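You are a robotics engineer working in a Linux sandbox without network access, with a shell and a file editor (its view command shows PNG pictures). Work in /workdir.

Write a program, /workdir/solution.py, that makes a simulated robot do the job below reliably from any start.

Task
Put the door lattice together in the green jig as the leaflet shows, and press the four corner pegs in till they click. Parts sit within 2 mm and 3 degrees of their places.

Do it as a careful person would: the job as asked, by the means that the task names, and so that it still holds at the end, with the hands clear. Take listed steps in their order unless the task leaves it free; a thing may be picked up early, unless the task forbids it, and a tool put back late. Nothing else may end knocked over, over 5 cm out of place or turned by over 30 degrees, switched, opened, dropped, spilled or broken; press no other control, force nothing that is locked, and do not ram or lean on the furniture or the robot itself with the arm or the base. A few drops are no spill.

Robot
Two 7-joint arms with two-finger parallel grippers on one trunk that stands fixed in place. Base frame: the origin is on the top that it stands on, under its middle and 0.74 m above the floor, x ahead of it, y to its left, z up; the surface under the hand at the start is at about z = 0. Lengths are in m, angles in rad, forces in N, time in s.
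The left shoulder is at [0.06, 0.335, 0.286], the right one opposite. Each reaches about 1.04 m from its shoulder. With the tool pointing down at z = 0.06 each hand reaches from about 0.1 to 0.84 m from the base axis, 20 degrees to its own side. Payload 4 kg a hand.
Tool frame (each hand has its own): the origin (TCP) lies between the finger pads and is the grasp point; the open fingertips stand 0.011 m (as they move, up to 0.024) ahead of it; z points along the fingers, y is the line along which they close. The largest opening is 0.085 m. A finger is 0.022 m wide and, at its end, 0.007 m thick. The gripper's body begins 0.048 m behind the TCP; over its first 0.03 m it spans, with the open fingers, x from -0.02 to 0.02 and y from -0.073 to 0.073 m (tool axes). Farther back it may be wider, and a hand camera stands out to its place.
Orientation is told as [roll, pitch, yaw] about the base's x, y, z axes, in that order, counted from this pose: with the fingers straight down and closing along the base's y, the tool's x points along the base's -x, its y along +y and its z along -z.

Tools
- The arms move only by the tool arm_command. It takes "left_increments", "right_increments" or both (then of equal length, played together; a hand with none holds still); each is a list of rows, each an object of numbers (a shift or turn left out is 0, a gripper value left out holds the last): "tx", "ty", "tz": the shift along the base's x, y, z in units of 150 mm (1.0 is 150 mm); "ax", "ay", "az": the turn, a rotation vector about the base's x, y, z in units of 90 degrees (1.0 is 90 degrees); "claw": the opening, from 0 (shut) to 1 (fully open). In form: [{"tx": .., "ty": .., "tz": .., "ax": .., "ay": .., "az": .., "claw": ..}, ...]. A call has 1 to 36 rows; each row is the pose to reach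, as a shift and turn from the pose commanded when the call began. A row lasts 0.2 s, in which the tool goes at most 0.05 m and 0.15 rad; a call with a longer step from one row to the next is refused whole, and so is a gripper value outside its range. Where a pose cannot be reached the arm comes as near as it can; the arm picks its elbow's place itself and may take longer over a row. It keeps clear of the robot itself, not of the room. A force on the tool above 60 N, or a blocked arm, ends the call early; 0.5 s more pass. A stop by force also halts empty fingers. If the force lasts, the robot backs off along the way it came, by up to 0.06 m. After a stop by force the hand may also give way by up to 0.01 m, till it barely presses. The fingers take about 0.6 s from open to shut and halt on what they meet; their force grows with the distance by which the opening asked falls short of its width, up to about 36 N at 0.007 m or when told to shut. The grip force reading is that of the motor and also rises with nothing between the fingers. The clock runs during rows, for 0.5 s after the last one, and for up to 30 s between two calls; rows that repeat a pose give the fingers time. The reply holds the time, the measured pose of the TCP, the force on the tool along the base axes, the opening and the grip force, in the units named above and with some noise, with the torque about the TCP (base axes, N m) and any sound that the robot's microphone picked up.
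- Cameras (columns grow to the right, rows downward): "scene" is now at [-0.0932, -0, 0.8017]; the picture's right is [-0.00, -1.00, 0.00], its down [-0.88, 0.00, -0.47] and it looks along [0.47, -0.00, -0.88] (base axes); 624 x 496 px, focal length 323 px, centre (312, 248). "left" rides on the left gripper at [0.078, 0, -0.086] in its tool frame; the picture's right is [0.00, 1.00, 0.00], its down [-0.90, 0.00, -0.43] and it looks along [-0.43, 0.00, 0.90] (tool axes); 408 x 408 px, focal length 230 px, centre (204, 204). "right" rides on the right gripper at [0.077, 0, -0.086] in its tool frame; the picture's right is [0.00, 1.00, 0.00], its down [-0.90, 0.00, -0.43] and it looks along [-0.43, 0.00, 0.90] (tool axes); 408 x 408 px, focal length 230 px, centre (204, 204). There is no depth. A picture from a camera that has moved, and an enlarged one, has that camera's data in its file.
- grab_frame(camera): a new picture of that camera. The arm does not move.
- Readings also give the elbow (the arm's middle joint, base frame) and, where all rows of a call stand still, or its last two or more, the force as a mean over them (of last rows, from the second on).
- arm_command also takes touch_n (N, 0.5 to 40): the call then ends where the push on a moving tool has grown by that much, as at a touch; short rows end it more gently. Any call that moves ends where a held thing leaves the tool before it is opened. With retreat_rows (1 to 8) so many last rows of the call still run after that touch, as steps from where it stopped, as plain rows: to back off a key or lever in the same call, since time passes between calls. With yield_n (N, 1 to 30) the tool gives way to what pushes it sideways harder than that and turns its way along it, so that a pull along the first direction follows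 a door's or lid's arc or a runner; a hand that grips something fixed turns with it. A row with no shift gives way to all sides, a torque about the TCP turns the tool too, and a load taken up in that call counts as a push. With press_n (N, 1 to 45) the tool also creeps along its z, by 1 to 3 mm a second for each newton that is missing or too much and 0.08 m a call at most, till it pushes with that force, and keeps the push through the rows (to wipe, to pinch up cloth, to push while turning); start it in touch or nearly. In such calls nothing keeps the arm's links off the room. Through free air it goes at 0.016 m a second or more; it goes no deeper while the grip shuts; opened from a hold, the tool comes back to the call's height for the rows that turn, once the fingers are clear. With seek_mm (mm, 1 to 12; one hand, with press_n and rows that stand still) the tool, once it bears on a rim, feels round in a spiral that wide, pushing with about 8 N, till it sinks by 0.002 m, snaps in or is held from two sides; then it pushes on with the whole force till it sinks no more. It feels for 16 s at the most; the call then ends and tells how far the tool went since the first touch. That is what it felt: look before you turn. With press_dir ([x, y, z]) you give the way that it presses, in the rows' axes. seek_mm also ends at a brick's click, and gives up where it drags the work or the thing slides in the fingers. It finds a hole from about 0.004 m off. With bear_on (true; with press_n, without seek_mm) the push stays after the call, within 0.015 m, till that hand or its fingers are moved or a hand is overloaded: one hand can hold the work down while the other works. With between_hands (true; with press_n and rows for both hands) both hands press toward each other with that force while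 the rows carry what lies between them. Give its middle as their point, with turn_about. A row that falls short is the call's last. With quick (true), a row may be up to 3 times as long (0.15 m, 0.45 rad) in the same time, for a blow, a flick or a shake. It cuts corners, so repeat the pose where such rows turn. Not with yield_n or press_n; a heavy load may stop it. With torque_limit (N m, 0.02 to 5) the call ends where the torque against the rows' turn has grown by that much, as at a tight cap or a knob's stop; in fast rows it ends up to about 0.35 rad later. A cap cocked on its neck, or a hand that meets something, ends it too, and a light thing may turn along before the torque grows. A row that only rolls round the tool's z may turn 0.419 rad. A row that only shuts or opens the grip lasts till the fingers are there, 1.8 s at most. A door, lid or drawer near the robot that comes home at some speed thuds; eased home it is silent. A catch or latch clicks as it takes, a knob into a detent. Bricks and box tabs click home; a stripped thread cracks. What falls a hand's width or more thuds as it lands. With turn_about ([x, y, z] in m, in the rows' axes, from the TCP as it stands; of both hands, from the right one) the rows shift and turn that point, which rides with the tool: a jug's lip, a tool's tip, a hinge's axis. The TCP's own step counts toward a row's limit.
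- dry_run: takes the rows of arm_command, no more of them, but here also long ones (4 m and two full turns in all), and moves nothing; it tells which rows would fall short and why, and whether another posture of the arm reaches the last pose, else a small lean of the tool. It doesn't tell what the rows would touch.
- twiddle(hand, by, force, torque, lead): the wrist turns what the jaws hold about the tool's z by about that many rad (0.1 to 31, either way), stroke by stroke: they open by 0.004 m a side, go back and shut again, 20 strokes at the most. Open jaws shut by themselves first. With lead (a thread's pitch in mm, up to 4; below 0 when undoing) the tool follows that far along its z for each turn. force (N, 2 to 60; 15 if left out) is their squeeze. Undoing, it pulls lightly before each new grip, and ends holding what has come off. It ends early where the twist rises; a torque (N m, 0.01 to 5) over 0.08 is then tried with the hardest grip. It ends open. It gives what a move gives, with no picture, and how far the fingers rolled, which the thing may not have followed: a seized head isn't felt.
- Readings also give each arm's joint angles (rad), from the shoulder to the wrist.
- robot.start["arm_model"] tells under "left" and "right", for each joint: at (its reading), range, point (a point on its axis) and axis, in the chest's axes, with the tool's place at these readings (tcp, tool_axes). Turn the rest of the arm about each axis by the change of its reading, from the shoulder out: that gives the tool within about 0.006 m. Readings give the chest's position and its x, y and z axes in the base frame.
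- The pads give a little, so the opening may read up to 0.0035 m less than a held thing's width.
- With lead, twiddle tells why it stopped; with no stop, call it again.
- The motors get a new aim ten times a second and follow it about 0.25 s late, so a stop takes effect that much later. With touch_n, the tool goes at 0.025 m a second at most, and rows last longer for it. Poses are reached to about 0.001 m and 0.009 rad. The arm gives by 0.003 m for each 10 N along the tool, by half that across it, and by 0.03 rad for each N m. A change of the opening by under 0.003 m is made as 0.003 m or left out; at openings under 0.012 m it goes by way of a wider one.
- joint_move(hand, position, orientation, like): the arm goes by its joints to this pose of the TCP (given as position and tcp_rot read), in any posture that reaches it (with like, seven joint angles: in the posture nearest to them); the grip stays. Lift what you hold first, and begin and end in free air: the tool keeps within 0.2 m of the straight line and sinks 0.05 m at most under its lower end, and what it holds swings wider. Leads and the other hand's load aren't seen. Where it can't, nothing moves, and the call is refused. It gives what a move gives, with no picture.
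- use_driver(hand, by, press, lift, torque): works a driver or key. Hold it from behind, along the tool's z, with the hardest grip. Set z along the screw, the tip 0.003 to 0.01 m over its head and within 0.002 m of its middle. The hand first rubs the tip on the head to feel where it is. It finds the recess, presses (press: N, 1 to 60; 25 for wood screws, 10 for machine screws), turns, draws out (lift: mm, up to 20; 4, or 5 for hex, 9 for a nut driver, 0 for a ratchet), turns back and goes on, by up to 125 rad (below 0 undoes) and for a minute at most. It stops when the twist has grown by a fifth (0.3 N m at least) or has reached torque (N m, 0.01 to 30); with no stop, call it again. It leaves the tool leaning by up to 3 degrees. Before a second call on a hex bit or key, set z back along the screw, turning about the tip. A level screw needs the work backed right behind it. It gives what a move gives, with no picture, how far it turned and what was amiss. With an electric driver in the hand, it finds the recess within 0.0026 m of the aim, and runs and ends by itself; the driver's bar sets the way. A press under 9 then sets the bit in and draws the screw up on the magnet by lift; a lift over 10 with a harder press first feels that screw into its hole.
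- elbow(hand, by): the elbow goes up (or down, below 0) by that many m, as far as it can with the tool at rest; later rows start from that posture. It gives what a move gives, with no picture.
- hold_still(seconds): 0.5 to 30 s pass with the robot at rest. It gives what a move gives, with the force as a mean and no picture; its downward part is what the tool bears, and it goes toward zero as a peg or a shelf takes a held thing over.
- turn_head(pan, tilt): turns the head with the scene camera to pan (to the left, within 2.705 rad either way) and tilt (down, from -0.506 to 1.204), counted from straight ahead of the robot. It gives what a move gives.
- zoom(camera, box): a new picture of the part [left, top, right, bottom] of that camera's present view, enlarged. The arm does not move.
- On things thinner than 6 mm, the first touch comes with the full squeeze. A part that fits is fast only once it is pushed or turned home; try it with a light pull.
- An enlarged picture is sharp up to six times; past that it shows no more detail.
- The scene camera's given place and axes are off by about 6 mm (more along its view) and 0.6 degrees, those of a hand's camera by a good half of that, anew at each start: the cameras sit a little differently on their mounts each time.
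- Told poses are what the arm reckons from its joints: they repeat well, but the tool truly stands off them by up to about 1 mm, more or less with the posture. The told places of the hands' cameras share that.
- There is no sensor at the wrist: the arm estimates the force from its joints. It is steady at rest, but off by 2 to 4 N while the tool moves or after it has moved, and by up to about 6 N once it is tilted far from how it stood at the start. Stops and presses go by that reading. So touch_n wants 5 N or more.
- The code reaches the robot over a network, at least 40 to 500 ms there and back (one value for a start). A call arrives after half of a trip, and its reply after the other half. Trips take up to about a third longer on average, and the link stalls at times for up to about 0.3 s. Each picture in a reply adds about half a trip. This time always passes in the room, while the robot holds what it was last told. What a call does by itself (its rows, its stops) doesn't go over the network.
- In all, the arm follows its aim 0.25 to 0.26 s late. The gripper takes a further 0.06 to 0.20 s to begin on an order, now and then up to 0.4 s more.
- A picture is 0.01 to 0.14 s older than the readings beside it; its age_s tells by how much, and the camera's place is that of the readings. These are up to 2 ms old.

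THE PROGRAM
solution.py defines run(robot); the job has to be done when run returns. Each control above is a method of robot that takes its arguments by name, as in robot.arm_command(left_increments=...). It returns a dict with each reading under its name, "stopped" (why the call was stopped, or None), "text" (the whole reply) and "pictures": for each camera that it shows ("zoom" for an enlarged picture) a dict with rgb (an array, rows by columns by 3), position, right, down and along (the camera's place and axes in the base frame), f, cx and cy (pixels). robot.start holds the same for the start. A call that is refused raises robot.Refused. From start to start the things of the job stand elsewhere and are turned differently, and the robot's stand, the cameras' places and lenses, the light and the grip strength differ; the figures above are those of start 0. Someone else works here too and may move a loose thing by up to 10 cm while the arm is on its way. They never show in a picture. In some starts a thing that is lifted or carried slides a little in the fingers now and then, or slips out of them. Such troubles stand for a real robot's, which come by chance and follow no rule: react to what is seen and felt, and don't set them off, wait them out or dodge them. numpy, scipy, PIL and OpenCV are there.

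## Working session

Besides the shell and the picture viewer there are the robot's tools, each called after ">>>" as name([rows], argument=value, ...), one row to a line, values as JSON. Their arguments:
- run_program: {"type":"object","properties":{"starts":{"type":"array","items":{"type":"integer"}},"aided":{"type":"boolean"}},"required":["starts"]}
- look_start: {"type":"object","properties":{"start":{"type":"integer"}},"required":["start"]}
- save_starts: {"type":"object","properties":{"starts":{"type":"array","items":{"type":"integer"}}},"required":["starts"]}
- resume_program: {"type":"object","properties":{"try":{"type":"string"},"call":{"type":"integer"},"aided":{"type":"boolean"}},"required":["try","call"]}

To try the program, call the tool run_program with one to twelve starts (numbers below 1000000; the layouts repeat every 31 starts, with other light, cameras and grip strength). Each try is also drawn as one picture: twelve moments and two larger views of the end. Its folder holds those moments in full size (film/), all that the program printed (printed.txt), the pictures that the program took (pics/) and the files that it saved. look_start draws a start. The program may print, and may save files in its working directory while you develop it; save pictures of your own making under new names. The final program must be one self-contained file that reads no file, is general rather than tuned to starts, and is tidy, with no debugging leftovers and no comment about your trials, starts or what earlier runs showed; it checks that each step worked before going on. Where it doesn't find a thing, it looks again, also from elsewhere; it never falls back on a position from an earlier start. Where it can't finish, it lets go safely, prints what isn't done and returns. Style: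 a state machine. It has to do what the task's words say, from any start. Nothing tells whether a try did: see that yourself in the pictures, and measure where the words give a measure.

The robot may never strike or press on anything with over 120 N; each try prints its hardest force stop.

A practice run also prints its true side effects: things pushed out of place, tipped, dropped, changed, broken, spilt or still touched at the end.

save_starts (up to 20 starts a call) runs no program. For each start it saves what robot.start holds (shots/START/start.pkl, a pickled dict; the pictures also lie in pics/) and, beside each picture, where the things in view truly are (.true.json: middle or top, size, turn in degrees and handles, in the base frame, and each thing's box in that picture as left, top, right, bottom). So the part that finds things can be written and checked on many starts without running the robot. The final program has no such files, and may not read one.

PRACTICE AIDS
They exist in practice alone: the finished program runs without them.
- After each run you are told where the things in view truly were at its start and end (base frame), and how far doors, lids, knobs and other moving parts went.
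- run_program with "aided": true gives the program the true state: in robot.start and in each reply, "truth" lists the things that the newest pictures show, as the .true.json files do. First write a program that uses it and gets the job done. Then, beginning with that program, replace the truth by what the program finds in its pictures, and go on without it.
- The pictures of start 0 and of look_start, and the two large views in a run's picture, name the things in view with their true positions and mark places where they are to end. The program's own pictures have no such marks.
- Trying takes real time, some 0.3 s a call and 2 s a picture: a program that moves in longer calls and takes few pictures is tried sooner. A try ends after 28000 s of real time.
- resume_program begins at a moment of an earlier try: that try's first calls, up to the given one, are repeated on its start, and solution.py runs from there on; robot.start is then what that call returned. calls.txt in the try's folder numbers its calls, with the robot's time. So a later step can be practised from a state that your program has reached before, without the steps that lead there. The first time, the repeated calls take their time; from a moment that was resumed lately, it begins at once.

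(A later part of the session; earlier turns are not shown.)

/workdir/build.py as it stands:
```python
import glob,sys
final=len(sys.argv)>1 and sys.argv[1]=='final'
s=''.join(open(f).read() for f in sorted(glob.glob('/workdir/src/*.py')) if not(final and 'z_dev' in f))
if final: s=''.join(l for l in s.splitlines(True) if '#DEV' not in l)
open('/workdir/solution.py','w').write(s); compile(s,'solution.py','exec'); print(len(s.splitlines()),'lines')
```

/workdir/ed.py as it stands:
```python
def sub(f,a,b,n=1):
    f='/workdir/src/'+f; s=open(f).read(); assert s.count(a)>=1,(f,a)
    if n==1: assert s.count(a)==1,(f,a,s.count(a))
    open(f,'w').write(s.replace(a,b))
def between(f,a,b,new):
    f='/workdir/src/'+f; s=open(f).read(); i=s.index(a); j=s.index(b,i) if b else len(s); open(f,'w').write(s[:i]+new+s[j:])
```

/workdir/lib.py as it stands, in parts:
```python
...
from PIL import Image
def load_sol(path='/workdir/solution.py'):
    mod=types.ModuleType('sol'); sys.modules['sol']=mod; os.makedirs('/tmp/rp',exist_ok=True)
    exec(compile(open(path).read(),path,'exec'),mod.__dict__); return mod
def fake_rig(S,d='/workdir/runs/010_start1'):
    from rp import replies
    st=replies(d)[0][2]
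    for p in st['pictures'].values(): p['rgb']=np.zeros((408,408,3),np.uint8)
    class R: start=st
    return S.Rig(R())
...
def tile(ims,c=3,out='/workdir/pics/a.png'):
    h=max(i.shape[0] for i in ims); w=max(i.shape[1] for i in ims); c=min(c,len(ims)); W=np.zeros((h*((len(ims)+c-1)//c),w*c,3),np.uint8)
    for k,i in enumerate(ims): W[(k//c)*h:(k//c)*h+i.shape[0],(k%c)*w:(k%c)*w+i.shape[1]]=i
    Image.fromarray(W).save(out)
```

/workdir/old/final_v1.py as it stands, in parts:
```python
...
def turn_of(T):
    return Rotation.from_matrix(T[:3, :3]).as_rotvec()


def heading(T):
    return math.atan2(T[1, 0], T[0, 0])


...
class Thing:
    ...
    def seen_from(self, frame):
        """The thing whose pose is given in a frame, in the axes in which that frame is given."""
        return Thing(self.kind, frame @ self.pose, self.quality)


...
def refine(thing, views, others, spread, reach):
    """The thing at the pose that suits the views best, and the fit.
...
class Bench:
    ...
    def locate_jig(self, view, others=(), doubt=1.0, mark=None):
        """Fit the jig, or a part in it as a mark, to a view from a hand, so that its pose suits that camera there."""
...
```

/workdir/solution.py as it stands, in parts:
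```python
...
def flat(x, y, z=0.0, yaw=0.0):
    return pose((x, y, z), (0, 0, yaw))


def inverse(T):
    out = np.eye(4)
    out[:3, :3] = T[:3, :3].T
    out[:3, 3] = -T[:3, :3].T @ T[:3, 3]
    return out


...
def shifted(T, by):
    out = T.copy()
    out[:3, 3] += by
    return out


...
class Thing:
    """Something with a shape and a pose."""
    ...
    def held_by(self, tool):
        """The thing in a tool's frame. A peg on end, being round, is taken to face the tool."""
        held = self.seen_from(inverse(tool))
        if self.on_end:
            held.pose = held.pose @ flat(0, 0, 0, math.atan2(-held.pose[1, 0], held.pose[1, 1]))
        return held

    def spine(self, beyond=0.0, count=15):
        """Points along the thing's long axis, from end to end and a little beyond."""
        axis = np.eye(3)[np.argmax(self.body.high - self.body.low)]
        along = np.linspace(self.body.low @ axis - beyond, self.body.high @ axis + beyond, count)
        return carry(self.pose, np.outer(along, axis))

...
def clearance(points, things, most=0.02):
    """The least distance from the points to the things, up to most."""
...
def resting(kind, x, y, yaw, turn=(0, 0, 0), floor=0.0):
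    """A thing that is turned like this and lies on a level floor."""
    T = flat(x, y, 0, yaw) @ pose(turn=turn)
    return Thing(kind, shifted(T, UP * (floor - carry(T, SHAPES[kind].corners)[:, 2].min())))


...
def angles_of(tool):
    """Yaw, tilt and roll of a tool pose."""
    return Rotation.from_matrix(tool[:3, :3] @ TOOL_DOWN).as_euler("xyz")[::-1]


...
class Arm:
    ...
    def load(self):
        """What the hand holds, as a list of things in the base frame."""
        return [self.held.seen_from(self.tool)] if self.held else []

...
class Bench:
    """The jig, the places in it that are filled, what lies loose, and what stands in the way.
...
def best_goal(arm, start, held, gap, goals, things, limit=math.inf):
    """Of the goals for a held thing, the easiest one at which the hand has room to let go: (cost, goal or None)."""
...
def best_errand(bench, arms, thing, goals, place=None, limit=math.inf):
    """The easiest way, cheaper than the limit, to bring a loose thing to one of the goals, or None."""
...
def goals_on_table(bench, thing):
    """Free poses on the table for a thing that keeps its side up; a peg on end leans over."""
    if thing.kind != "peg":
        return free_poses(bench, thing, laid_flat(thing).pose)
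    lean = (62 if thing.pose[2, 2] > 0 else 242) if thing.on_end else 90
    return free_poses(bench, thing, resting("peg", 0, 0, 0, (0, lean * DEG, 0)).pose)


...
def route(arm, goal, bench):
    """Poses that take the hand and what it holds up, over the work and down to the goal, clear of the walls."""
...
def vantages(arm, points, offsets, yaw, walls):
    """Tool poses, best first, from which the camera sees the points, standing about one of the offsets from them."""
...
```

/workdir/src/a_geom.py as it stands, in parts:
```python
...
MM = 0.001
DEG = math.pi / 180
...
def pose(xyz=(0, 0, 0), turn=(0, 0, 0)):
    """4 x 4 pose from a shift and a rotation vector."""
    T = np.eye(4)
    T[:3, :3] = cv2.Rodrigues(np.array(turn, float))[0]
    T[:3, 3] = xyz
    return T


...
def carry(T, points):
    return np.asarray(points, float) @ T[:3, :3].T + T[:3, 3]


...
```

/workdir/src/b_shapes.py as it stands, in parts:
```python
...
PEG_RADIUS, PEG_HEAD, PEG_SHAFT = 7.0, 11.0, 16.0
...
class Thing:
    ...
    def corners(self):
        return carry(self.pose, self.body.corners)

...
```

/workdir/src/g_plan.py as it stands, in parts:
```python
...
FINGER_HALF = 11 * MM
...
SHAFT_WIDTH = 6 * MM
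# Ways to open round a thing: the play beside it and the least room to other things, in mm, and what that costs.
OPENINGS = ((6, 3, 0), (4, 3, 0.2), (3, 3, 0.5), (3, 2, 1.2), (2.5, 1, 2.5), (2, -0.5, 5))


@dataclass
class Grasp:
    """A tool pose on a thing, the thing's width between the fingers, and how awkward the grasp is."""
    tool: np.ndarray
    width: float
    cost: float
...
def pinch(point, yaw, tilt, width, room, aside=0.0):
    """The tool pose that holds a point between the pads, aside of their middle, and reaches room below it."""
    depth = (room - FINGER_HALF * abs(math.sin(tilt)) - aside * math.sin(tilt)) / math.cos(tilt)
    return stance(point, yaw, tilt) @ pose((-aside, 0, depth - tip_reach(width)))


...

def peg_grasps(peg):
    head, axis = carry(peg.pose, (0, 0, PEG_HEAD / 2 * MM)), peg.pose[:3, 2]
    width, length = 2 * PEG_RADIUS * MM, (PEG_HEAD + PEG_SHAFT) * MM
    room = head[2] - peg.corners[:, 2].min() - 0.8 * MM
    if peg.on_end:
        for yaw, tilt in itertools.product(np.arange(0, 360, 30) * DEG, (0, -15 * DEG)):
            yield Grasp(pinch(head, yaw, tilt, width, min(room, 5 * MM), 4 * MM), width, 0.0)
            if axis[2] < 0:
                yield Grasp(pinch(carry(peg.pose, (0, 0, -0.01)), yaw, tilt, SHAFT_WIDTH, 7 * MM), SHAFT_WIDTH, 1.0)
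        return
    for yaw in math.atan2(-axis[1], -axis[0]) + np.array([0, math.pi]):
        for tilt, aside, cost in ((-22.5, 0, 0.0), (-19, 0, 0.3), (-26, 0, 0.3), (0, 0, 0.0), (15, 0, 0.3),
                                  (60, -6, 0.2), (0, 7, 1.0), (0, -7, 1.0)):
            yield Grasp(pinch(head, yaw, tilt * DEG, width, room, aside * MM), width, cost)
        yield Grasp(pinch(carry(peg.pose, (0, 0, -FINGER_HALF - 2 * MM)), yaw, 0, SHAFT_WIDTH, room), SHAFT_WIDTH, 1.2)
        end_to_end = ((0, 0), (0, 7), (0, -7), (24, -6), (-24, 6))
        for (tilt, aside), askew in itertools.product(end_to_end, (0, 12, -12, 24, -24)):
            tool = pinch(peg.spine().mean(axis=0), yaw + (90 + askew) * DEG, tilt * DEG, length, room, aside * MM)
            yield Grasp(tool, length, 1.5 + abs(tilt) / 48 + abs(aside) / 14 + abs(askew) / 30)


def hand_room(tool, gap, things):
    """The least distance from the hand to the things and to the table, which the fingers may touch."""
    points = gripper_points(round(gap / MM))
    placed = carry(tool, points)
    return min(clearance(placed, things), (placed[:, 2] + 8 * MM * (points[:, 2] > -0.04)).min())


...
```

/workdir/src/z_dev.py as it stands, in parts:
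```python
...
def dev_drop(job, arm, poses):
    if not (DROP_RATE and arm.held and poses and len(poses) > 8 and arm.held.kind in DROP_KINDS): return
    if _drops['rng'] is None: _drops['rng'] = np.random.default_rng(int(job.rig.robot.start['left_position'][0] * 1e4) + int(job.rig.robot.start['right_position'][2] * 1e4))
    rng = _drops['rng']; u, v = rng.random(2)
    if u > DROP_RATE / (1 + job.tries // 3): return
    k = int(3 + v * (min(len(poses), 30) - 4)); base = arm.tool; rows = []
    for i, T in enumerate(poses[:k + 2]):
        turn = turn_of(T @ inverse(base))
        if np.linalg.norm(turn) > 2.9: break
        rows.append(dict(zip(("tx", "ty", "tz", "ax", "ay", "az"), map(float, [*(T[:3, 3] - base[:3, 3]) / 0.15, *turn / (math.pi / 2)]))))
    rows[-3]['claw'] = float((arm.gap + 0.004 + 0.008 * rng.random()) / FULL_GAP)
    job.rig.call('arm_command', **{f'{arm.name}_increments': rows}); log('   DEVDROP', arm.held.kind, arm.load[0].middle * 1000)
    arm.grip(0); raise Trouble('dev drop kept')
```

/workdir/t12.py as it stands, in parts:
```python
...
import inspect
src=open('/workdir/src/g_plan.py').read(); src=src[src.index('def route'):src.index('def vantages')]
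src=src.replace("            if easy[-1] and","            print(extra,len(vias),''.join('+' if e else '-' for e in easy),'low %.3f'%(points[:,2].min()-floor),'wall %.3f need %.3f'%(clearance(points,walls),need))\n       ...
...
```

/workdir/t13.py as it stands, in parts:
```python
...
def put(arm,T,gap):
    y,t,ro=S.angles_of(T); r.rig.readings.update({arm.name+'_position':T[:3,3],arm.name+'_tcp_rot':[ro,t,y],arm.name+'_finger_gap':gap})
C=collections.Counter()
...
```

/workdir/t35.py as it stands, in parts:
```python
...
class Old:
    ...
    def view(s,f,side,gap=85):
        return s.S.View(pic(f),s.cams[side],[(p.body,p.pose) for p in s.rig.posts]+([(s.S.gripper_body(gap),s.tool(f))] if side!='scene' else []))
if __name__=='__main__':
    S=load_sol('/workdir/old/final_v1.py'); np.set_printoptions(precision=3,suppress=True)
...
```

View /workdir/pics/a.png

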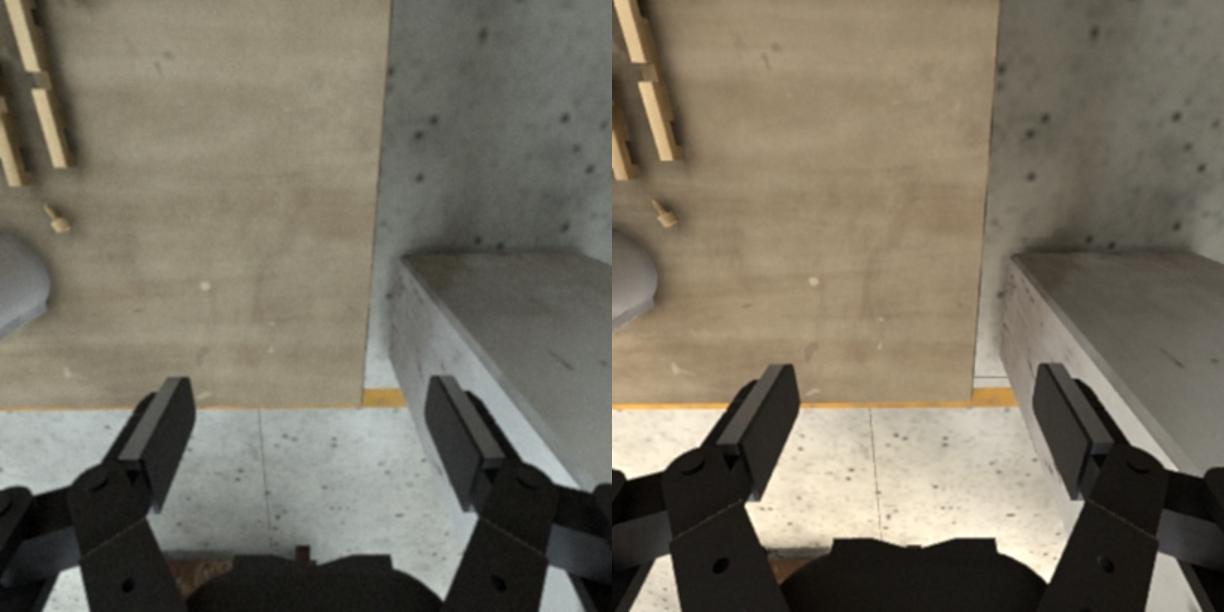

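```bash
cd /workdir && python3 build.py && cat > t37.py <<'E'
# coverage: can a peg lying round the right post be fetched (errand + route in + route out)?
from lib import *
import math,time,itertools
S=load_sol(sys.argv[1] if len(sys.argv)>1 else '/workdir/solution.py'); S.log=lambda *a:None
rig=fake_rig(S); D=S.DEG
def put(arm,T,gap=S.FULL_GAP):
    rig.readings[arm.name+'_position']=list(T[:3,3]); rig.readings[arm.name+'_tcp_rot']=list(S.angles_of(T)[::-1]); rig.readings[arm.name+'_finger_gap']=gap
def bench(jx=0.3,jy=0.0):
    b=S.Bench(S.flat(jx,jy,0,math.pi/2),rig.posts+[S.Thing('leaflet',S.flat(jx+0.2,jy+0.04,0,0))]); b.filled=[p for s in b.steps for p in s][:11]
    return b
def test(b,peg,extra=()):
    b.loose=[peg,*extra]
    for a in rig.arms: put(a,a.parking); a.held=None
    goals=S.goals_on_table(b,peg)
    e=S.best_errand(b,rig.arms,peg,goals)
    if not e: return '-',None
    a=e.arm; pre=S.shifted(e.grasp.tool,S.UP*0.03)
    looks=list(itertools.islice(S.vantages(a,peg.spine(0.015),[S.UP*0.27+[.02,0,0],S.UP*0.27-[.02,0,0]],S.angles_of(pre)[0],b.walls),6))
    looks=[T for T in looks if S.route(a,T,b)]
    if looks: put(a,looks[0])
    if not S.route(a,pre,b): return 'i',e
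    put(a,e.grasp.tool,e.grasp.width); a.held=peg.held_by(e.grasp.tool); b.loose.remove(peg); ok=False
    for _ in range(8):
        _,g=S.best_goal(a,a.tool,a.held,a.gap,goals,b.everything)
        if g is None: break
        if S.route(a,S.shifted(g@S.inverse(a.held.pose),S.UP*0.03),b): ok=True; break
        goals=[o for o in goals if o is not g]
    a.held=None
    return ('o' if not ok else '#' if looks else 'n'),e
if __name__=='__main__':
    b=bench()
    for r in (0.06,0.075,0.093,0.11,0.13,0.16,0.2):
        print('r %.3f '%r,end='')
        for az in (-100,-52,0,50,90):
            x,y=0.06+r*math.cos(az*D),-0.335+r*math.sin(az*D)
            print('az',az,''.join(test(b,S.resting('peg',x,y,(az+yaw)*D,(0,math.pi/2,0)))[0] for yaw in range(0,360,30)),end='  ',flush=True)
        print()
E
time python3 t37.py
```

```text
2325 lines
r 0.060 az -100 ------------  az -52 ------------  az 0 #-----------  az 50 #-----------  az 90 ------------  
r 0.075 az -100 ------------  az -52 ------------  az 0 #####-#####-  az 50 #----##----#  az 90 ----------#-  
r 0.093 az -100 ------------  az -52 ------------  az 0 ############  az 50 ####-#######  az 90 ----#-----#-  
r 0.110 az -100 #-----------  az -52 #--#-----#--  az 0 ############  az 50 ############  az 90 ----#----##-  
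r 0.130 az -100 ############  az -52 ############  az 0 ############  az 50 ############  az 90 ---##----###  
r 0.160 az -100 ############  az -52 ############  az 0 ############  az 50 ############  az 90 -####--####-  
r 0.200 az -100 ############  az -52 ############  az 0 ############  az 50 ############  az 90 #####-#####-  
real	1m10.776s
user	1m10.718s
sys	0m0.141s
```

```bash
cd /workdir && cat > e1.py <<'E'
from ed import sub, between
between('g_plan.py','def peg_grasps(peg):','def hand_room(','''def peg_grasps(peg):
    """Grasps across a peg's head, across its shaft, and from end to end. Steep ones reach in under the shoulders."""
    head, axis = carry(peg.pose, (0, 0, PEG_HEAD / 2 * MM)), peg.pose[:3, 2]
    width, length = 2 * PEG_RADIUS * MM, (PEG_HEAD + PEG_SHAFT) * MM
    room = head[2] - peg.corners[:, 2].min() - 0.8 * MM
    if peg.on_end:
        for yaw, (tilt, aside, cost) in itertools.product(np.arange(0, 360, 30) * DEG, TILTS_ON_END):
            yield Grasp(pinch(head, yaw, tilt * DEG, width, min(room, 5 * MM), aside * MM), width, cost)
            if axis[2] < 0:
                shaft = carry(peg.pose, (0, 0, -0.01))
                yield Grasp(pinch(shaft, yaw, tilt * DEG, SHAFT_WIDTH, 7 * MM), SHAFT_WIDTH, 1.0 + cost)
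        return
    for yaw in math.atan2(-axis[1], -axis[0]) + np.array([0, math.pi]):
        for tilt, aside, cost in TILTS_ACROSS:
            yield Grasp(pinch(head, yaw, tilt * DEG, width, room, aside * MM), width, cost)
        shaft = carry(peg.pose, (0, 0, -FINGER_HALF - 2 * MM))
        yield Grasp(pinch(shaft, yaw, 0, SHAFT_WIDTH, room), SHAFT_WIDTH, 1.2)
        for (tilt, aside, cost), askew in itertools.product(TILTS_END_TO_END, (0, 12, -12, 24, -24)):
            tool = pinch(peg.spine().mean(axis=0), yaw + (90 + askew) * DEG, tilt * DEG, length, room, aside * MM)
            yield Grasp(tool, length, cost + abs(askew) / 30)


''')
sub('g_plan.py','''OPENINGS = ((6, 3, 0), (4, 3, 0.2), (3, 3, 0.5), (3, 2, 1.2), (2.5, 1, 2.5), (2, -0.5, 5))
''','''OPENINGS = ((6, 3, 0), (4, 3, 0.2), (3, 3, 0.5), (3, 2, 1.2), (2.5, 1, 2.5), (2, -0.5, 5))
# Ways to hold a peg: the hand's tilt in degrees, how far the peg is off the pads' middle in mm, and what that costs.
TILTS_ON_END = ((0, 4, 0), (-15, 4, 0), (50, -7, 2))
TILTS_ACROSS = ((-22.5, 0, 0), (-19, 0, 0.3), (-26, 0, 0.3), (0, 0, 0), (15, 0, 0.3), (60, -6, 0.2), (0, 7, 1),
                (0, -7, 1), (30, -4, 1.4), (45, -6, 1.4), (-38, 6, 1.4))
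TILTS_END_TO_END = ((0, 0, 1.5), (0, 7, 2), (0, -7, 2), (24, -6, 2.4), (-24, 6, 2.4), (-38, 6, 2.7), (45, -6, 2.7),
                    (60, -6, 3))
''')
E
python3 e1.py && python3 build.py && time python3 t37.py
```

```text
2332 lines
r 0.060 az -100 #-----------  az -52 #-----------  az 0 #-----------  az 50 #-----------  az 90 ------------  
r 0.075 az -100 ############  az -52 ############  az 0 ############  az 50 ############  az 90 ----------##  
r 0.093 az -100 ############  az -52 ############  az 0 ############  az 50 ############  az 90 ############  
r 0.110 az -100 ############  az -52 ############  az 0 ############  az 50 ############  az 90 ############  
r 0.130 az -100 ############  az -52 ############  az 0 ############  az 50 ############  az 90 ############  
r 0.160 az -100 ############  az -52 ############  az 0 ############  az 50 ############  az 90 ############  
r 0.200 az -100 ############  az -52 ############  az 0 ############  az 50 ############  az 90 ############  
real	1m54.174s
user	1m52.318s
sys	0m0.274s
```

```bash
cd /workdir && python3 - <<'E'
import glob,pickle,numpy as np,math
seen=set()
for f in sorted(glob.glob('runs/01[4-9]*/state2*.pkl')):
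    r=f.split('/')[1]; k=int(r.split('start')[1])%31
    if k in seen: continue
    seen.add(k); d=pickle.load(open(f,'rb')); L=d['walls'][-1][1]; B=[p for n,p in d['loose'] if n=='block']
    print(k,d['jig'][:2,3].round(3),'leaflet',L[:2,3].round(3),round(math.degrees(math.atan2(L[1,0],L[0,0]))),'block',[(b[:2,3].round(3),round(math.degrees(math.atan2(b[1,0],b[0,0])))) for b in B])
E
cat > t38.py <<'E'
from t37 import *
jx,jy=0.35,0.05; b=bench(jx,jy); b.walls[-1]=S.Thing('leaflet',S.flat(0.575,0.06,0,0)); block=S.resting('block',0.49,-0.23,math.pi/2)
part=int(sys.argv[2]); ys=np.arange(0.36,-0.63,-0.04)
print('      '+''.join('%4d'%round(y*100) for y in ys))
for x in np.arange(0.66,-0.03,-0.04)[part::2]:
    row=''
    for y in ys:
        pegs=[S.resting('peg',x,y,yaw*D,(0,math.pi/2,0)) for yaw in (10,55,100,145,235,325)]
        pegs=[p for p in pegs if S.clearance(p.corners,b.walls+b.built+[block])>0.004]
        r=[test(b,p,[block])[0] for p in pegs]; bad=[c for c in r if c not in '#']
        row+='%4s'%('' if not pegs else '.' if not bad else str(len(bad))+bad[0])
    print('%.2f  '%x+row,flush=True)
E
(OMP_NUM_THREADS=1 python3 t38.py /workdir/solution.py 0 > o1.txt & OMP_NUM_THREADS=1 python3 t38.py /workdir/solution.py 1 > o2.txt; wait); sort -r o1.txt o2.txt | uniq
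```

```text
12 [0.348 0.051] leaflet [0.605 0.033] 6 block [(array([ 0.49 , -0.229]), 90)]
3 [0.35  0.049] leaflet [0.573 0.095] 0 block [(array([ 0.489, -0.231]), 90)]
9 [0.299 0.099] leaflet [0.554 0.153] 0 block [(array([ 0.44 , -0.181]), 90)]
13 [0.35  0.049] leaflet [0.573 0.168] 5 block [(array([ 0.49 , -0.231]), 90)]
5 [0.35 0.05] leaflet [0.59  0.112] 3 block [(array([ 0.491, -0.231]), 90)]
7 [0.351 0.051] leaflet [0.597 0.057] -6 block [(array([ 0.491, -0.23 ]), 90)]
2 [0.35 0.05] leaflet [0.583 0.048] 0 block [(array([ 0.491, -0.231]), 90)]
8 [0.351 0.05 ] leaflet [0.608 0.078] 0 block [(array([ 0.491, -0.231]), 90)]
10 [0.35  0.049] leaflet [ 0.603 -0.003] 3 block [(array([ 0.49 , -0.232]), 90)]
15 [ 0.35  -0.001] leaflet [0.596 0.09 ] -2 block [(array([ 0.489, -0.28 ]), 90)]
0 [0.35  0.049] leaflet [0.59  0.053] 4 block [(array([ 0.487, -0.233]), 90)]
1 [ 0.349 -0.   ] leaflet [0.602 0.019] -3 block [(array([ 0.489, -0.28 ]), 90)]
4 [0.351 0.05 ] leaflet [0.59  0.032] -5 block [(array([ 0.491, -0.23 ]), 90)]
6 [0.351 0.05 ] leaflet [0.563 0.153] -2 block [(array([ 0.49 , -0.231]), 90)]
11 [0.301 0.05 ] leaflet [0.545 0.117] 0 block [(array([ 0.441, -0.23 ]), 90)]
14 [0.349 0.049] leaflet [ 0.593 -0.   ] 4 block [(array([ 0.489, -0.231]), 90)]
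0.66     .  1i                                                   .   .   .   .   .   .   .   .   .   .   .
0.62     .   .                                                   .   .   .   .   .   .   .   .   .   .   .
0.58     .   .                                                   .   .   .   .   .   .   .   .   .   .   .
0.54     .   .   .   .   .   .   .   .   .   .   .   .   .   .   .   .   .   .   .   .   .   .   .   .   .
0.50     .   .   .   .   .   .   .   .   .   .   .   .   .                   .   .   .   .   .   .   .   .
0.46     .   .   .   .                                                       .   .   .   .   .   .   .   .
0.42     .   .   .   .                                       .   .   .   .   .   .   .   .   .   .   .   .
0.38     .   .   .   .                                       .   .   .   .   .   .   .   .   .   .   .   .
0.34     .   .   .   .                                       .   .   .   .   .   .   .   .   .   .   .   .
0.30     .   .   .   .                                       .   .   .   .   .   .   .   .   .   .   .   .
0.26     .   .   .   .                                       .   .   .   .   .   .   .   .   .   .   .   .
0.22     .   .   .   .                                   .   .   .   .   .   .   .   .   .   .   .   .   .
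0.18     .   .   .   .   .   .   .   .   .   .   .   .   .   .   .   .   .   .   .   .   .   .   .   .   .
0.14     .   .   .   .   .   .   .   .   .   .   .   .   .   .   .   .   .   .   .   .   .   .   .   .   .
0.10             .   .   .   .   .   .   .   .   .   .   .   .   .   .   .           .   .  1n   .   .   .
0.06                1-   .   .   .   .               .   .   .   .   .              3-   .   .   .   .   .
0.02            2-  4-   .   .   .  2-              1-   .   .   .  2-  3-           .   .   .   .   .   .
-0.02     .  6-  6-  5-  2-  1-  2-  6-              6-  1-   .   .  5-  6-  6i   .   .   .   .   .   .   .
        36  32  28  24  20  16  12   8   4   0  -4  -8 -12 -16 -20 -24 -28 -32 -36 -40 -44 -48 -52 -56 -60
```

```bash
cd /workdir && cat > t39.py <<'E'
from t35 import *
S=load_sol('/workdir/old/final_v1.py'); np.set_printoptions(precision=3,suppress=True,linewidth=220)
d=sys.argv[1]; fs=sorted(f for f in glob.glob(d+'/pics/*.png') if not os.path.basename(f).startswith('000_'))
calls=[l.split() for l in open(d+'/calls.txt')]; k=0; prev=0; o=Old.__new__(Old); o.S=S
for n,t,_,name in calls:
    if name in('grab_frame','zoom'):
        f=fs[k]; k+=1; T=o.tool(f)
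        if T[2,3]<0.14: print(n,t,os.path.basename(f),'moves',int(n)-prev-1,(T[:3,3]*1000).round(),(S.angles_of(T)/S.DEG).round())
        prev=int(n)
E
python3 t39.py runs/022_start21
```

```text
18 27.2 021_left.png moves 1 [355.   8. 121.] [60.  0. -0.]
27 52.3 033_right.png moves 1 [350. 179. 121.] [-60.   0.  -0.]
34 77.1 042_zoom.png moves 1 [459. 361.  61.] [-176.    0.    0.]
39 85.7 049_left.png moves 4 [439.  57. 108.] [90.  0. -0.]
41 87.4 051_left.png moves 1 [439.  59.  67.] [90.  0. -0.]
56 111.8 070_zoom.png moves 1 [349. 303.  62.] [179. -15.  -0.]
61 120.4 076_left.png moves 4 [263.  54. 110.] [ 90. -15.   0.]
63 122.1 078_left.png moves 1 [263.  52.  71.] [ 90. -15.  -0.]
79 144.8 097_zoom.png moves 1 [369. 405.  61.] [178.  -0.   0.]
85 154.1 104_left.png moves 5 [351.  58. 108.] [90.  0.  0.]
87 155.9 106_left.png moves 1 [350.  58.  69.] [90.  0.  0.]
100 177.5 121_zoom.png moves 1 [ 342. -114.   61.] [176.  -0.   0.]
107 187.4 129_left.png moves 6 [381. 218. 108.] [180.  -0.   0.]
109 189.1 131_left.png moves 1 [381. 217.  69.] [-180.   -0.    0.]
122 209.3 146_zoom.png moves 1 [ 361. -179.   61.] [-167.    0.    0.]
128 217.0 153_left.png moves 5 [379. -18. 107.] [180.   0.   0.]
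130 218.8 155_left.png moves 1 [381. -18.  68.] [-180.    1.    0.]
149 251.5 176_zoom.png moves 1 [ 418. -340.   59.] [-175.    0.   -0.]
154 261.1 182_right.png moves 4 [374. 172. 107.] [-180.   -0.    0.]
156 263.2 184_right.png moves 1 [374. 172.  67.] [180.  -0.   0.]
174 302.8 204_zoom.png moves 1 [ 333. -254.   61.] [-180.    0.    0.]
181 312.9 211_left.png moves 6 [374. 124. 108.] [-180.    0.   -0.]
183 314.7 214_left.png moves 1 [375. 122.  68.] [-180.    0.   -0.]
213 377.1 247_zoom.png moves 3 [ 302. -122.   60.] [-180.    0.    0.]
218 384.5 252_right.png moves 4 [374. 124. 107.] [180.   0.  -0.]
220 386.2 254_right.png moves 1 [374. 124.  68.] [-180.    0.   -0.]
236 423.4 272_zoom.png moves 1 [ 339. -294.   61.] [180.  -0.   0.]
242 432.7 278_left.png moves 5 [374.  76. 108.] [-180.    0.    0.]
244 434.4 280_left.png moves 1 [376.  74.  69.] [-180.    0.    0.]
268 471.7 306_zoom.png moves 1 [ 365. -387.   61.] [-179.  -15.   -0.]
274 481.4 312_right.png moves 5 [379.  28. 109.] [180. -15.  -0.]
276 483.1 314_right.png moves 1 [378.  28.  70.] [180. -15.   0.]
293 515.4 333_zoom.png moves 1 [517. 441.  60.] [179.   0.  -0.]
299 527.5 339_left.png moves 5 [394.  53. 108.] [90.  0. -0.]
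301 529.3 341_left.png moves 1 [394.  52.  68.] [90.  0. -0.]
316 554.8 357_zoom.png moves 1 [319. 515.  60.] [158.   0.   0.]
322 564.7 363_left.png moves 5 [306.  53. 108.] [90.  0. -0.]
324 566.4 365_left.png moves 1 [307.  51.  68.] [90.  0. -0.]
340 609.5 383_zoom.png moves 1 [ 478. -295.   58.] [156. -22.   0.]
346 623.5 389_zoom.png moves 5 [449. 201.  97.] [-60.  67.  -0.]
350 627.0 393_zoom.png moves 3 [449. 201.  73.] [-59.  68.   1.]
358 638.5 401_zoom.png moves 7 [439. 219. 110.] [-59.   0.   0.]
364 648.9 408_zoom.png moves 5 [440. 218. 110.] [-59.   0.   0.]
370 660.4 414_zoom.png moves 5 [440. 217. 110.] [-59.  -0.  -0.]
379 700.7 424_zoom.png moves 1 [ 547. -168.   58.] [ 17. -22.   0.]
385 711.6 430_zoom.png moves 5 [448.  -0.  98.] [60. 67.  0.]
387 713.2 433_zoom.png moves 1 [450.  -0.  74.] [59. 68. -0.]
394 722.9 440_zoom.png moves 6 [439. -19. 112.] [60. -0. -0.]
399 730.2 445_zoom.png moves 4 [439. -18. 111.] [60.  0. -0.]
406 767.7 453_zoom.png moves 2 [496. 102.  58.] [ 59. -26.  -0.]
413 780.3 460_zoom.png moves 6 [283. -17.  99.] [-0. 64. -0.]
416 782.8 463_zoom.png moves 2 [284. -18.  75.] [ 0. 64. -0.]
424 794.4 472_zoom.png moves 7 [263. -19. 112.] [-0.  0. -0.]
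430 803.2 478_zoom.png moves 5 [263. -18. 112.] [-0.  0. -0.]
435 819.0 483_zoom.png moves 1 [564. -64.  57.] [11.  0. -0.]
452 858.2 501_zoom.png moves 1 [ 382. -120.   58.] [-179.  -22.   -0.]
459 873.7 508_zoom.png moves 6 [282. 212.  98.] [-20.  67.   0.]
462 876.2 511_zoom.png moves 2 [282. 211.  74.] [-20.  67.   0.]
469 885.7 519_zoom.png moves 6 [263. 219. 111.] [-20.  -0.  -0.]
474 893.1 524_zoom.png moves 4 [265. 219. 111.] [-20.   0.  -0.]
```

```bash
cd /workdir && python3 t39.py runs/022_start24 | sed -n 5,48p; python3 t39.py runs/020_start104 | sed -n 30,52p; ls runs/022_start21/pics | grep png | sed -n '/^204/,/^254/p' | tr '\n' ' '
```

```text
38 77.7 048_right.png moves 1 [387.  35.  68.] [-90.   0.   0.]
53 102.0 067_zoom.png moves 1 [305. 190.  59.] [-179.    0.   -0.]
59 111.6 074_right.png moves 5 [211.  36. 107.] [-90.   0.  -0.]
61 113.3 076_right.png moves 1 [211.  35.  68.] [-90.   0.  -0.]
75 138.8 093_zoom.png moves 1 [280. 314.  59.] [ 3.  0. -0.]
81 148.4 100_right.png moves 5 [299.  37. 107.] [-90.  -0.  -0.]
83 150.2 103_right.png moves 1 [300.  36.  67.] [-90.  -0.  -0.]
98 173.0 120_zoom.png moves 1 [ 216. -216.   62.] [-180.  -25.    0.]
104 182.0 126_right.png moves 5 [332. 119. 109.] [-180.  -25.    0.]
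106 183.8 129_right.png moves 1 [332. 118.  70.] [180. -25.   0.]
121 206.3 146_zoom.png moves 1 [ 302. -268.   62.] [180. -15.   0.]
126 213.1 151_right.png moves 4 [ 333. -118.  110.] [180. -15.  -0.]
137 244.1 165_zoom.png moves 1 [ 270. -221.   63.] [180. -15.   0.]
143 251.6 171_left.png moves 5 [ 327. -117.  110.] [180. -15.  -0.]
145 253.4 173_left.png moves 1 [ 326. -119.   72.] [180. -15.  -0.]
161 282.9 191_zoom.png moves 1 [ 420. -479.   59.] [179.   0.  -0.]
165 288.9 195_zoom.png moves 1 [ 297. -303.   62.] [179. -15.  -0.]
172 299.2 203_right.png moves 6 [327.  73. 109.] [180. -15.  -0.]
174 301.0 205_right.png moves 1 [327.  73.  71.] [180. -15.  -0.]
189 326.1 222_zoom.png moves 1 [ 304. -435.   62.] [180. -15.   0.]
194 335.4 227_right.png moves 4 [327.  25. 110.] [180. -15.   0.]
196 337.2 229_right.png moves 1 [326.  24.  71.] [180. -15.  -0.]
212 363.7 247_zoom.png moves 1 [ 362. -469.   59.] [179.   0.  -0.]
217 372.3 252_right.png moves 4 [322. -23. 108.] [-180.    0.    0.]
219 374.2 254_right.png moves 1 [323. -24.  68.] [180.  -0.  -0.]
235 398.7 271_zoom.png moves 1 [ 287. -394.   61.] [177. -15.   0.]
240 406.8 277_right.png moves 4 [327. -71. 109.] [180. -15.  -0.]
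242 408.6 279_right.png moves 1 [327. -72.  71.] [180. -15.   0.]
257 435.4 295_zoom.png moves 1 [346. 410.  63.] [-179.  -15.    0.]
263 445.7 301_left.png moves 5 [343. -53. 110.] [ 90. -15.  -0.]
273 477.9 313_zoom.png moves 1 [460. 210.  60.] [-90.   0.   0.]
280 486.5 320_right.png moves 6 [343.  48. 107.] [-90.   0.  -0.]
282 488.2 322_right.png moves 1 [344.  48.  67.] [-90.   0.   0.]
299 522.0 340_zoom.png moves 1 [352. 352.  62.] [-180.  -15.    0.]
304 530.5 345_left.png moves 4 [255. -53. 110.] [ 90. -15.  -0.]
306 532.2 347_left.png moves 1 [255. -54.  69.] [ 90. -15.  -0.]
334 596.1 378_zoom.png moves 1 [372. 288.  60.] [135.   0.   0.]
339 606.1 383_right.png moves 4 [255.  48. 107.] [-90.   0.   0.]
342 608.8 386_right.png moves 2 [256.  47.  67.] [-90.   0.  -0.]
358 639.5 403_zoom.png moves 1 [ 488. -145.   59.] [175. -22.   0.]
362 653.5 407_zoom.png moves 1 [ 351. -356.   58.] [117. -22.   0.]
370 672.6 416_zoom.png moves 7 [232. 115.  97.] [-10.  68.   0.]
374 676.1 420_zoom.png moves 3 [232. 114.  74.] [-9. 68.  2.]
385 690.2 431_zoom.png moves 10 [212. 118. 111.] [-9.  0.  0.]
249 473.1 286_right.png moves 1 [330. -23.  69.] [-180.  -15.    0.]
264 500.5 302_zoom.png moves 1 [334. 478.  63.] [171. -15.  -0.]
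284 539.8 323_zoom.png moves 1 [297. 484.  64.] [171. -25.  -0.]
289 548.1 329_zoom.png moves 1 [297. 483.  63.] [171. -25.   0.]
294 554.5 334_zoom.png moves 1 [245. 493.  63.] [171. -15.   0.]
299 563.4 339_left.png moves 4 [344.  93. 110.] [ 90. -15.  -0.]
301 565.1 341_left.png moves 1 [344.  89.  71.] [ 90. -15.  -0.]
330 620.4 372_zoom.png moves 1 [490. 229.  61.] [90. -0. -0.]
336 628.6 378_left.png moves 5 [344.   3. 109.] [90.  0.  0.]
338 630.3 380_left.png moves 1 [344.   3.  69.] [90. -0. -0.]
353 654.1 396_zoom.png moves 1 [329. 399.  63.] [175. -15.  -0.]
360 664.7 403_left.png moves 6 [257.  -2. 111.] [ 90. -15.   0.]
362 666.4 405_left.png moves 1 [257.  -2.  72.] [ 90. -15.   0.]
378 699.8 422_zoom.png moves 1 [ 482. -378.   58.] [-74. -22.  -0.]
394 730.1 439_zoom.png moves 1 [ 551. -121.   52.] [-68.  60.   0.]
399 739.4 444_zoom.png moves 4 [389. -54. 104.] [-90. -30.   0.]
401 741.0 446_zoom.png moves 1 [388. -53.  81.] [-90. -30.   0.]
411 752.0 457_zoom.png moves 9 [389. -68. 111.] [-90.  -0.   0.]
416 759.0 462_zoom.png moves 4 [389. -69. 110.] [-90.   0.   0.]
420 764.5 466_zoom.png moves 1 [463. -51.  58.] [-97. -22.   0.]
427 777.8 473_zoom.png moves 6 [233. 163.  98.] [-10.  67.  -0.]
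430 780.2 476_zoom.png moves 2 [234. 164.  74.] [-10.  67.  -0.]
439 792.0 486_zoom.png moves 8 [215. 167. 112.] [-10.   0.  -0.]
204_zoom.png 211_left.png 214_left.png 233_left.png 236_left.png 238_left.png 240_left.png 242_left.png 247_zoom.png 252_right.png 254_right.png 
```

```bash
cd /workdir && python3 - <<'E'
from lib import *
fs=['022_start21/pics/211_left','022_start21/pics/214_left','022_start21/pics/233_left','022_start24/pics/345_left','022_start24/pics/347_left','020_start104/pics/341_left']
ims=[cv2.resize((255*np.clip(np.array(Image.open(f'/workdir/runs/{f}.png').convert('RGB'))*1.5/255,0,1)).astype(np.uint8),None,fx=1.5,fy=1.5,interpolation=cv2.INTER_CUBIC) for f in fs]
tile(ims,3)
E
sed -n 183,200p runs/022_start21/calls.txt | tr '\n' ';'
```

```text
183 314.7 s grab_frame;184 315.7 s arm_command;185 316.7 s arm_command;186 317.7 s arm_command;187 318.7 s arm_command;188 320.3 s arm_command;189 323.5 s arm_command;190 324.7 s arm_command;191 327.8 s arm_command;192 329.0 s arm_command;193 332.2 s arm_command;194 333.3 s arm_command;195 334.7 s arm_command;196 340.2 s arm_command;197 342.6 s arm_command;198 344.1 s arm_command;199 345.5 s arm_command;200 348.5 s arm_command;
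```

View /workdir/pics/a.png

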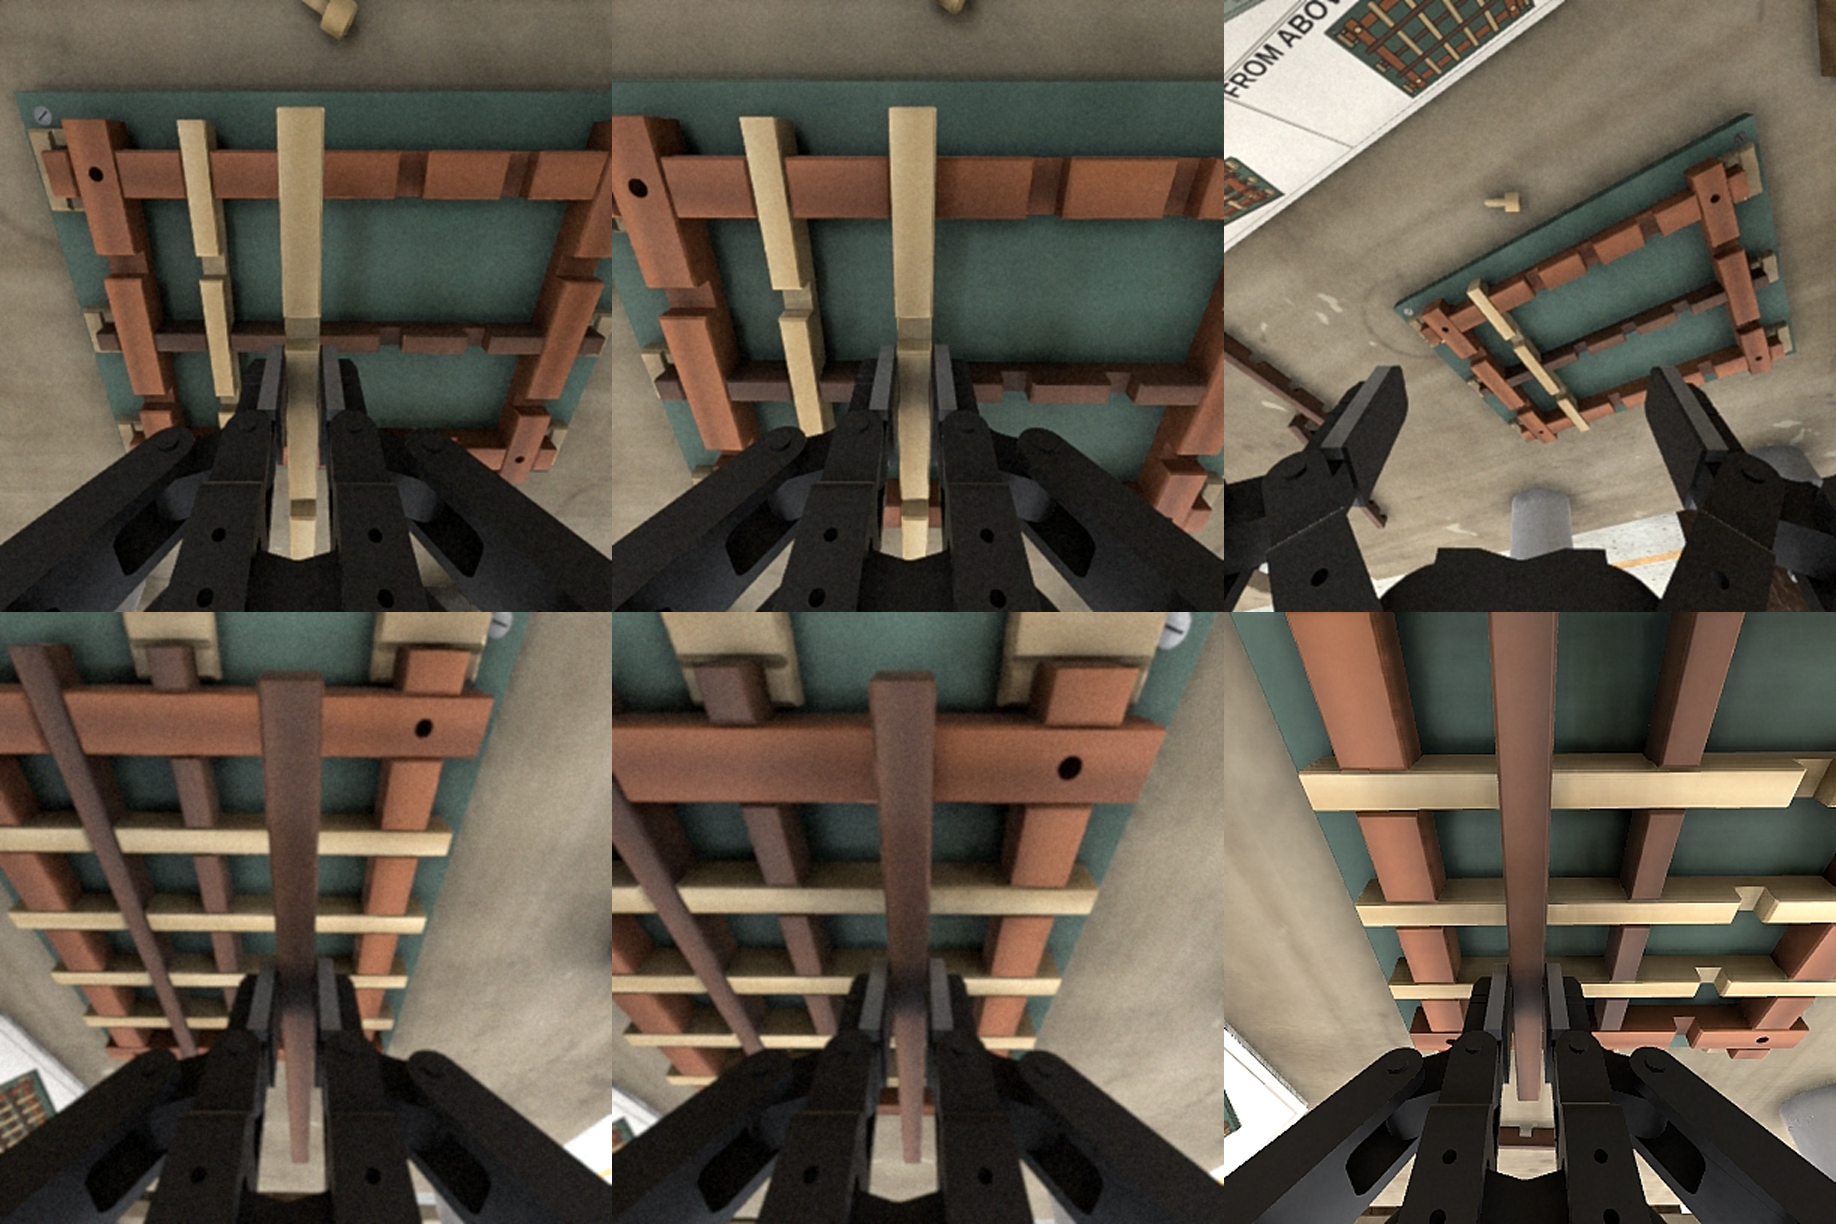

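```bash
cd /workdir && cat > solution.py <<'E'
def run(robot):
    print([l for l in robot.start['text'].split('\n') if not l.startswith(('right', 'chest', 'head'))])
    r = robot.grab_frame(camera="left")
    for t in r.get('truth', []): print(t['name'], t['centre'], t['yaw'], t.get('tilt'), t['foot_top_z'])
    robot.joint_move(hand="right", position=[0.35, -0.16, 0.12], orientation=[0, 0.5, 1.5708 * -1])
    r = robot.zoom(camera="right", box=[100, 100, 308, 308])
E
sed -n 299,320p runs/022_start24/calls.txt | tr '\n' ';'; echo;  sed -n 297,316p runs/020_start104/calls.txt | tr '\n' ';'
```

```text
299 522.0 s zoom;300 523.2 s arm_command;301 524.8 s arm_command;302 526.0 s arm_command;303 530.4 s arm_command;304 530.5 s grab_frame;305 532.1 s arm_command;306 532.2 s grab_frame;307 533.3 s arm_command;308 534.2 s arm_command;309 535.9 s arm_command;310 539.1 s arm_command;311 540.3 s arm_command;312 543.5 s arm_command;313 544.7 s arm_command;314 547.9 s arm_command;315 549.0 s arm_command;316 550.2 s arm_command;317 558.5 s arm_command;318 560.9 s arm_command;319 562.0 s arm_command;320 563.4 s arm_command;
297 558.7 s arm_command;298 563.3 s arm_command;299 563.4 s grab_frame;300 565.0 s arm_command;301 565.1 s grab_frame;302 566.1 s arm_command;303 567.1 s arm_command;304 568.3 s arm_command;305 569.3 s arm_command;306 571.0 s arm_command;307 574.2 s arm_command;308 575.3 s arm_command;309 578.5 s arm_command;310 579.6 s arm_command;311 582.8 s arm_command;312 584.0 s arm_command;313 585.3 s arm_command;314 593.1 s arm_command;315 595.4 s arm_command;316 596.6 s arm_command;
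```

>>> resume_program(try="022_start21", call=188, aided=true)

```text
start 21: the program ran to its end; ended at 324 s after 3 calls; force stops 0; side effects: lattice short1 is still touched; picture: runs/025_start21/film.png
truly, at the start (base frame, m): 
truly, at the end (base frame, m): 
['t: 320.3', 'left_position: [0.375, 0.1222, 0.0508]', 'left_tcp_rot: [-0.003, 0.0, 3.138]', 'left_contact_force: [-0.4, -1.7, -0.3]', 'left_wrist_torque: [0.4, -0.06, 0.05]', 'left_finger_gap: 0.012', 'left_grasp_force: 39.3', 'left_joint angles: [0.461, 0.59, -0.168, 2.068, 0.202, 0.501, -0.777]', 'left_elbow: [0.2712, 0.2312, 0.636]', "left joints allow a turn about the tool's z of: [4.887, -3.665]", "stopped in row 5 (left hand): the force on the tool changed by as much as was asked; the commanded pose now lies on the row's line, as far along as the tool got"]
```

```bash
cd /workdir && cp old/final_v1.py solution.py && ls runs/025_start21/pics && python3 - <<'E'
from lib import *
fs=sorted(glob.glob('/workdir/runs/025_start21/pics/*.png'))[-2:]
ims=[cv2.resize((255*np.clip(np.array(Image.open(f).convert('RGB'))*1.5/255,0,1)).astype(np.uint8),None,fx=2,fy=2,interpolation=cv2.INTER_CUBIC) for f in fs]
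tile(ims,2)
E
python3 build.py; cat > t40.py <<'E'
from t35 import *
S=load_sol('/workdir/solution.py'); np.set_printoptions(precision=2,suppress=True,linewidth=220); S.log=lambda *a:print(*a)
d,kind,n=sys.argv[1],sys.argv[2],int(sys.argv[3]); o=Old(S,d); b=o.bench; allp=[p for s in b.steps for p in s]; b.filled=allp[:n]; place=allp[n]
print('jig',o.jig[:3,3]*1000,S.heading(o.jig),[ (k,c.correction[:3,3]*1000,S.turn_of(c.correction)*1000) for k,c in o.cams.items()])
for name in sys.argv[4:]:
    f=d+'/pics/'+name+'.png'; side=name.split('_')[1]; v=o.view(f,side,12); T=o.tool(f)
    want=place.seen_from(b.jig); g=S.Thing(kind,S.shifted(want.pose,S.UP*(T[2,3]-0.043)))
    bar,res=S.refine(g,[v],b.built,[.004,.002,.002,.005,.01,.015],.006)
    b.locate_jig(v,[bar],1.0)
    print(name,'tool',T[:3,3]*1000,'bar in jig - place',(bar.seen_from(S.inverse(b.jig)).spine(0,2)-place.spine(0,2)).ravel()*1000,'q',res.support,res.doubt*1000,'held',bar.seen_from(S.inverse(T)).middle*1000)
E
python3 t40.py runs/022_start21 pale 6 211_left 214_left;  python3 t40.py runs/022_start21 pale 7 278_left 280_left; python3 t40.py runs/022_start21 pale 6 252_right 254_right
```

```text
221_left.json
221_left.png
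223_zoom.json
223_zoom.png
2332 lines
jig [350.69  99.95   0.22] 1.5670712745583795 [('scene', array([ -9.42,   5.97, -15.93]), array([-1.57, -0.77,  6.39])), ('left', array([ 1.4 , -1.74, -0.39]), array([-0.05, -3.27,  3.24])), ('right', array([1.66, 1.18, 0.53]), array([ 3.37, -3.2 ,  7.34]))]
   jig [ 0.51 -0.96  0.02 -0.41  0.67  0.64] [0.12 0.32 0.31 1.89 1.87 1.26] 0.80 104
211_left tool [373.68 124.13 108.32] bar in jig - place [ 1.84  0.8  67.35  1.64  0.8  66.46] q 1.0 [0.14 0.13 0.98 4.95 8.94 1.59] held [-23.24  -0.56  20.13]
   jig [-0.16  0.51 -0.13 -0.2   0.12 -2.06] [0.12 0.54 0.53 1.91 1.99 1.32] 0.88 57
214_left tool [374.89 122.06  68.11] bar in jig - place [-0.54 -0.52 27.62 -1.32 -0.53 26.8 ] q 1.0 [0.14 0.13 0.97 4.93 8.94 1.61] held [-23.26  -0.46  19.74]
jig [350.69  99.95   0.22] 1.5670712745583795 [('scene', array([ -9.42,   5.97, -15.93]), array([-1.57, -0.77,  6.39])), ('left', array([ 1.4 , -1.74, -0.39]), array([-0.05, -3.27,  3.24])), ('right', array([1.66, 1.18, 0.53]), array([ 3.37, -3.2 ,  7.34]))]
   jig [ 0.65 -0.56 -0.02 -0.71  0.03  0.06] [0.11 0.32 0.3  1.89 1.85 1.12] 0.79 111
278_left tool [373.99  76.28 107.9 ] bar in jig - place [ 1.34  1.29 66.84  1.69  1.29 65.98] q 0.9904761904761905 [0.15 0.15 1.   4.95 9.07 1.81] held [-24.05  -0.69  20.26]
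   jig [ 0.01  0.21  0.37 -0.39 -0.06 -0.16] [0.12 0.54 0.53 1.92 1.96 1.37] 0.95 59
280_left tool [375.67  74.47  68.72] bar in jig - place [-0.67 -0.36 27.75 -0.67 -0.36 27.  ] q 0.9903846153846154 [0.14 0.13 0.97 4.93 8.95 1.64] held [-24.07  -0.52  19.75]
jig [350.69  99.95   0.22] 1.5670712745583795 [('scene', array([ -9.42,   5.97, -15.93]), array([-1.57, -0.77,  6.39])), ('left', array([ 1.4 , -1.74, -0.39]), array([-0.05, -3.27,  3.24])), ('right', array([1.66, 1.18, 0.53]), array([ 3.37, -3.2 ,  7.34]))]
   jig [-0.79 -0.02  0.17  0.39 -0.29  0.07] [0.12 0.32 0.31 1.9  1.88 1.16] 0.76 106
252_right tool [374.13 123.95 106.77] bar in jig - place [-0.27 -0.13 67.17  0.04 -0.13 65.97] q 0.9901960784313726 [0.15 0.15 0.99 4.93 9.1  1.86] held [-24.07   0.2   18.74]
   jig [-0.3   0.22  0.12  0.12  0.01 -0.2 ] [0.12 0.53 0.51 1.91 1.99 1.43] 0.95 56
254_right tool [373.75 124.5   67.65] bar in jig - place [ 0.09  0.   28.09  0.28 -0.   26.98] q 1.0 [0.15 0.16 0.99 4.93 9.08 1.9 ] held [-24.12   0.21  18.53]
```

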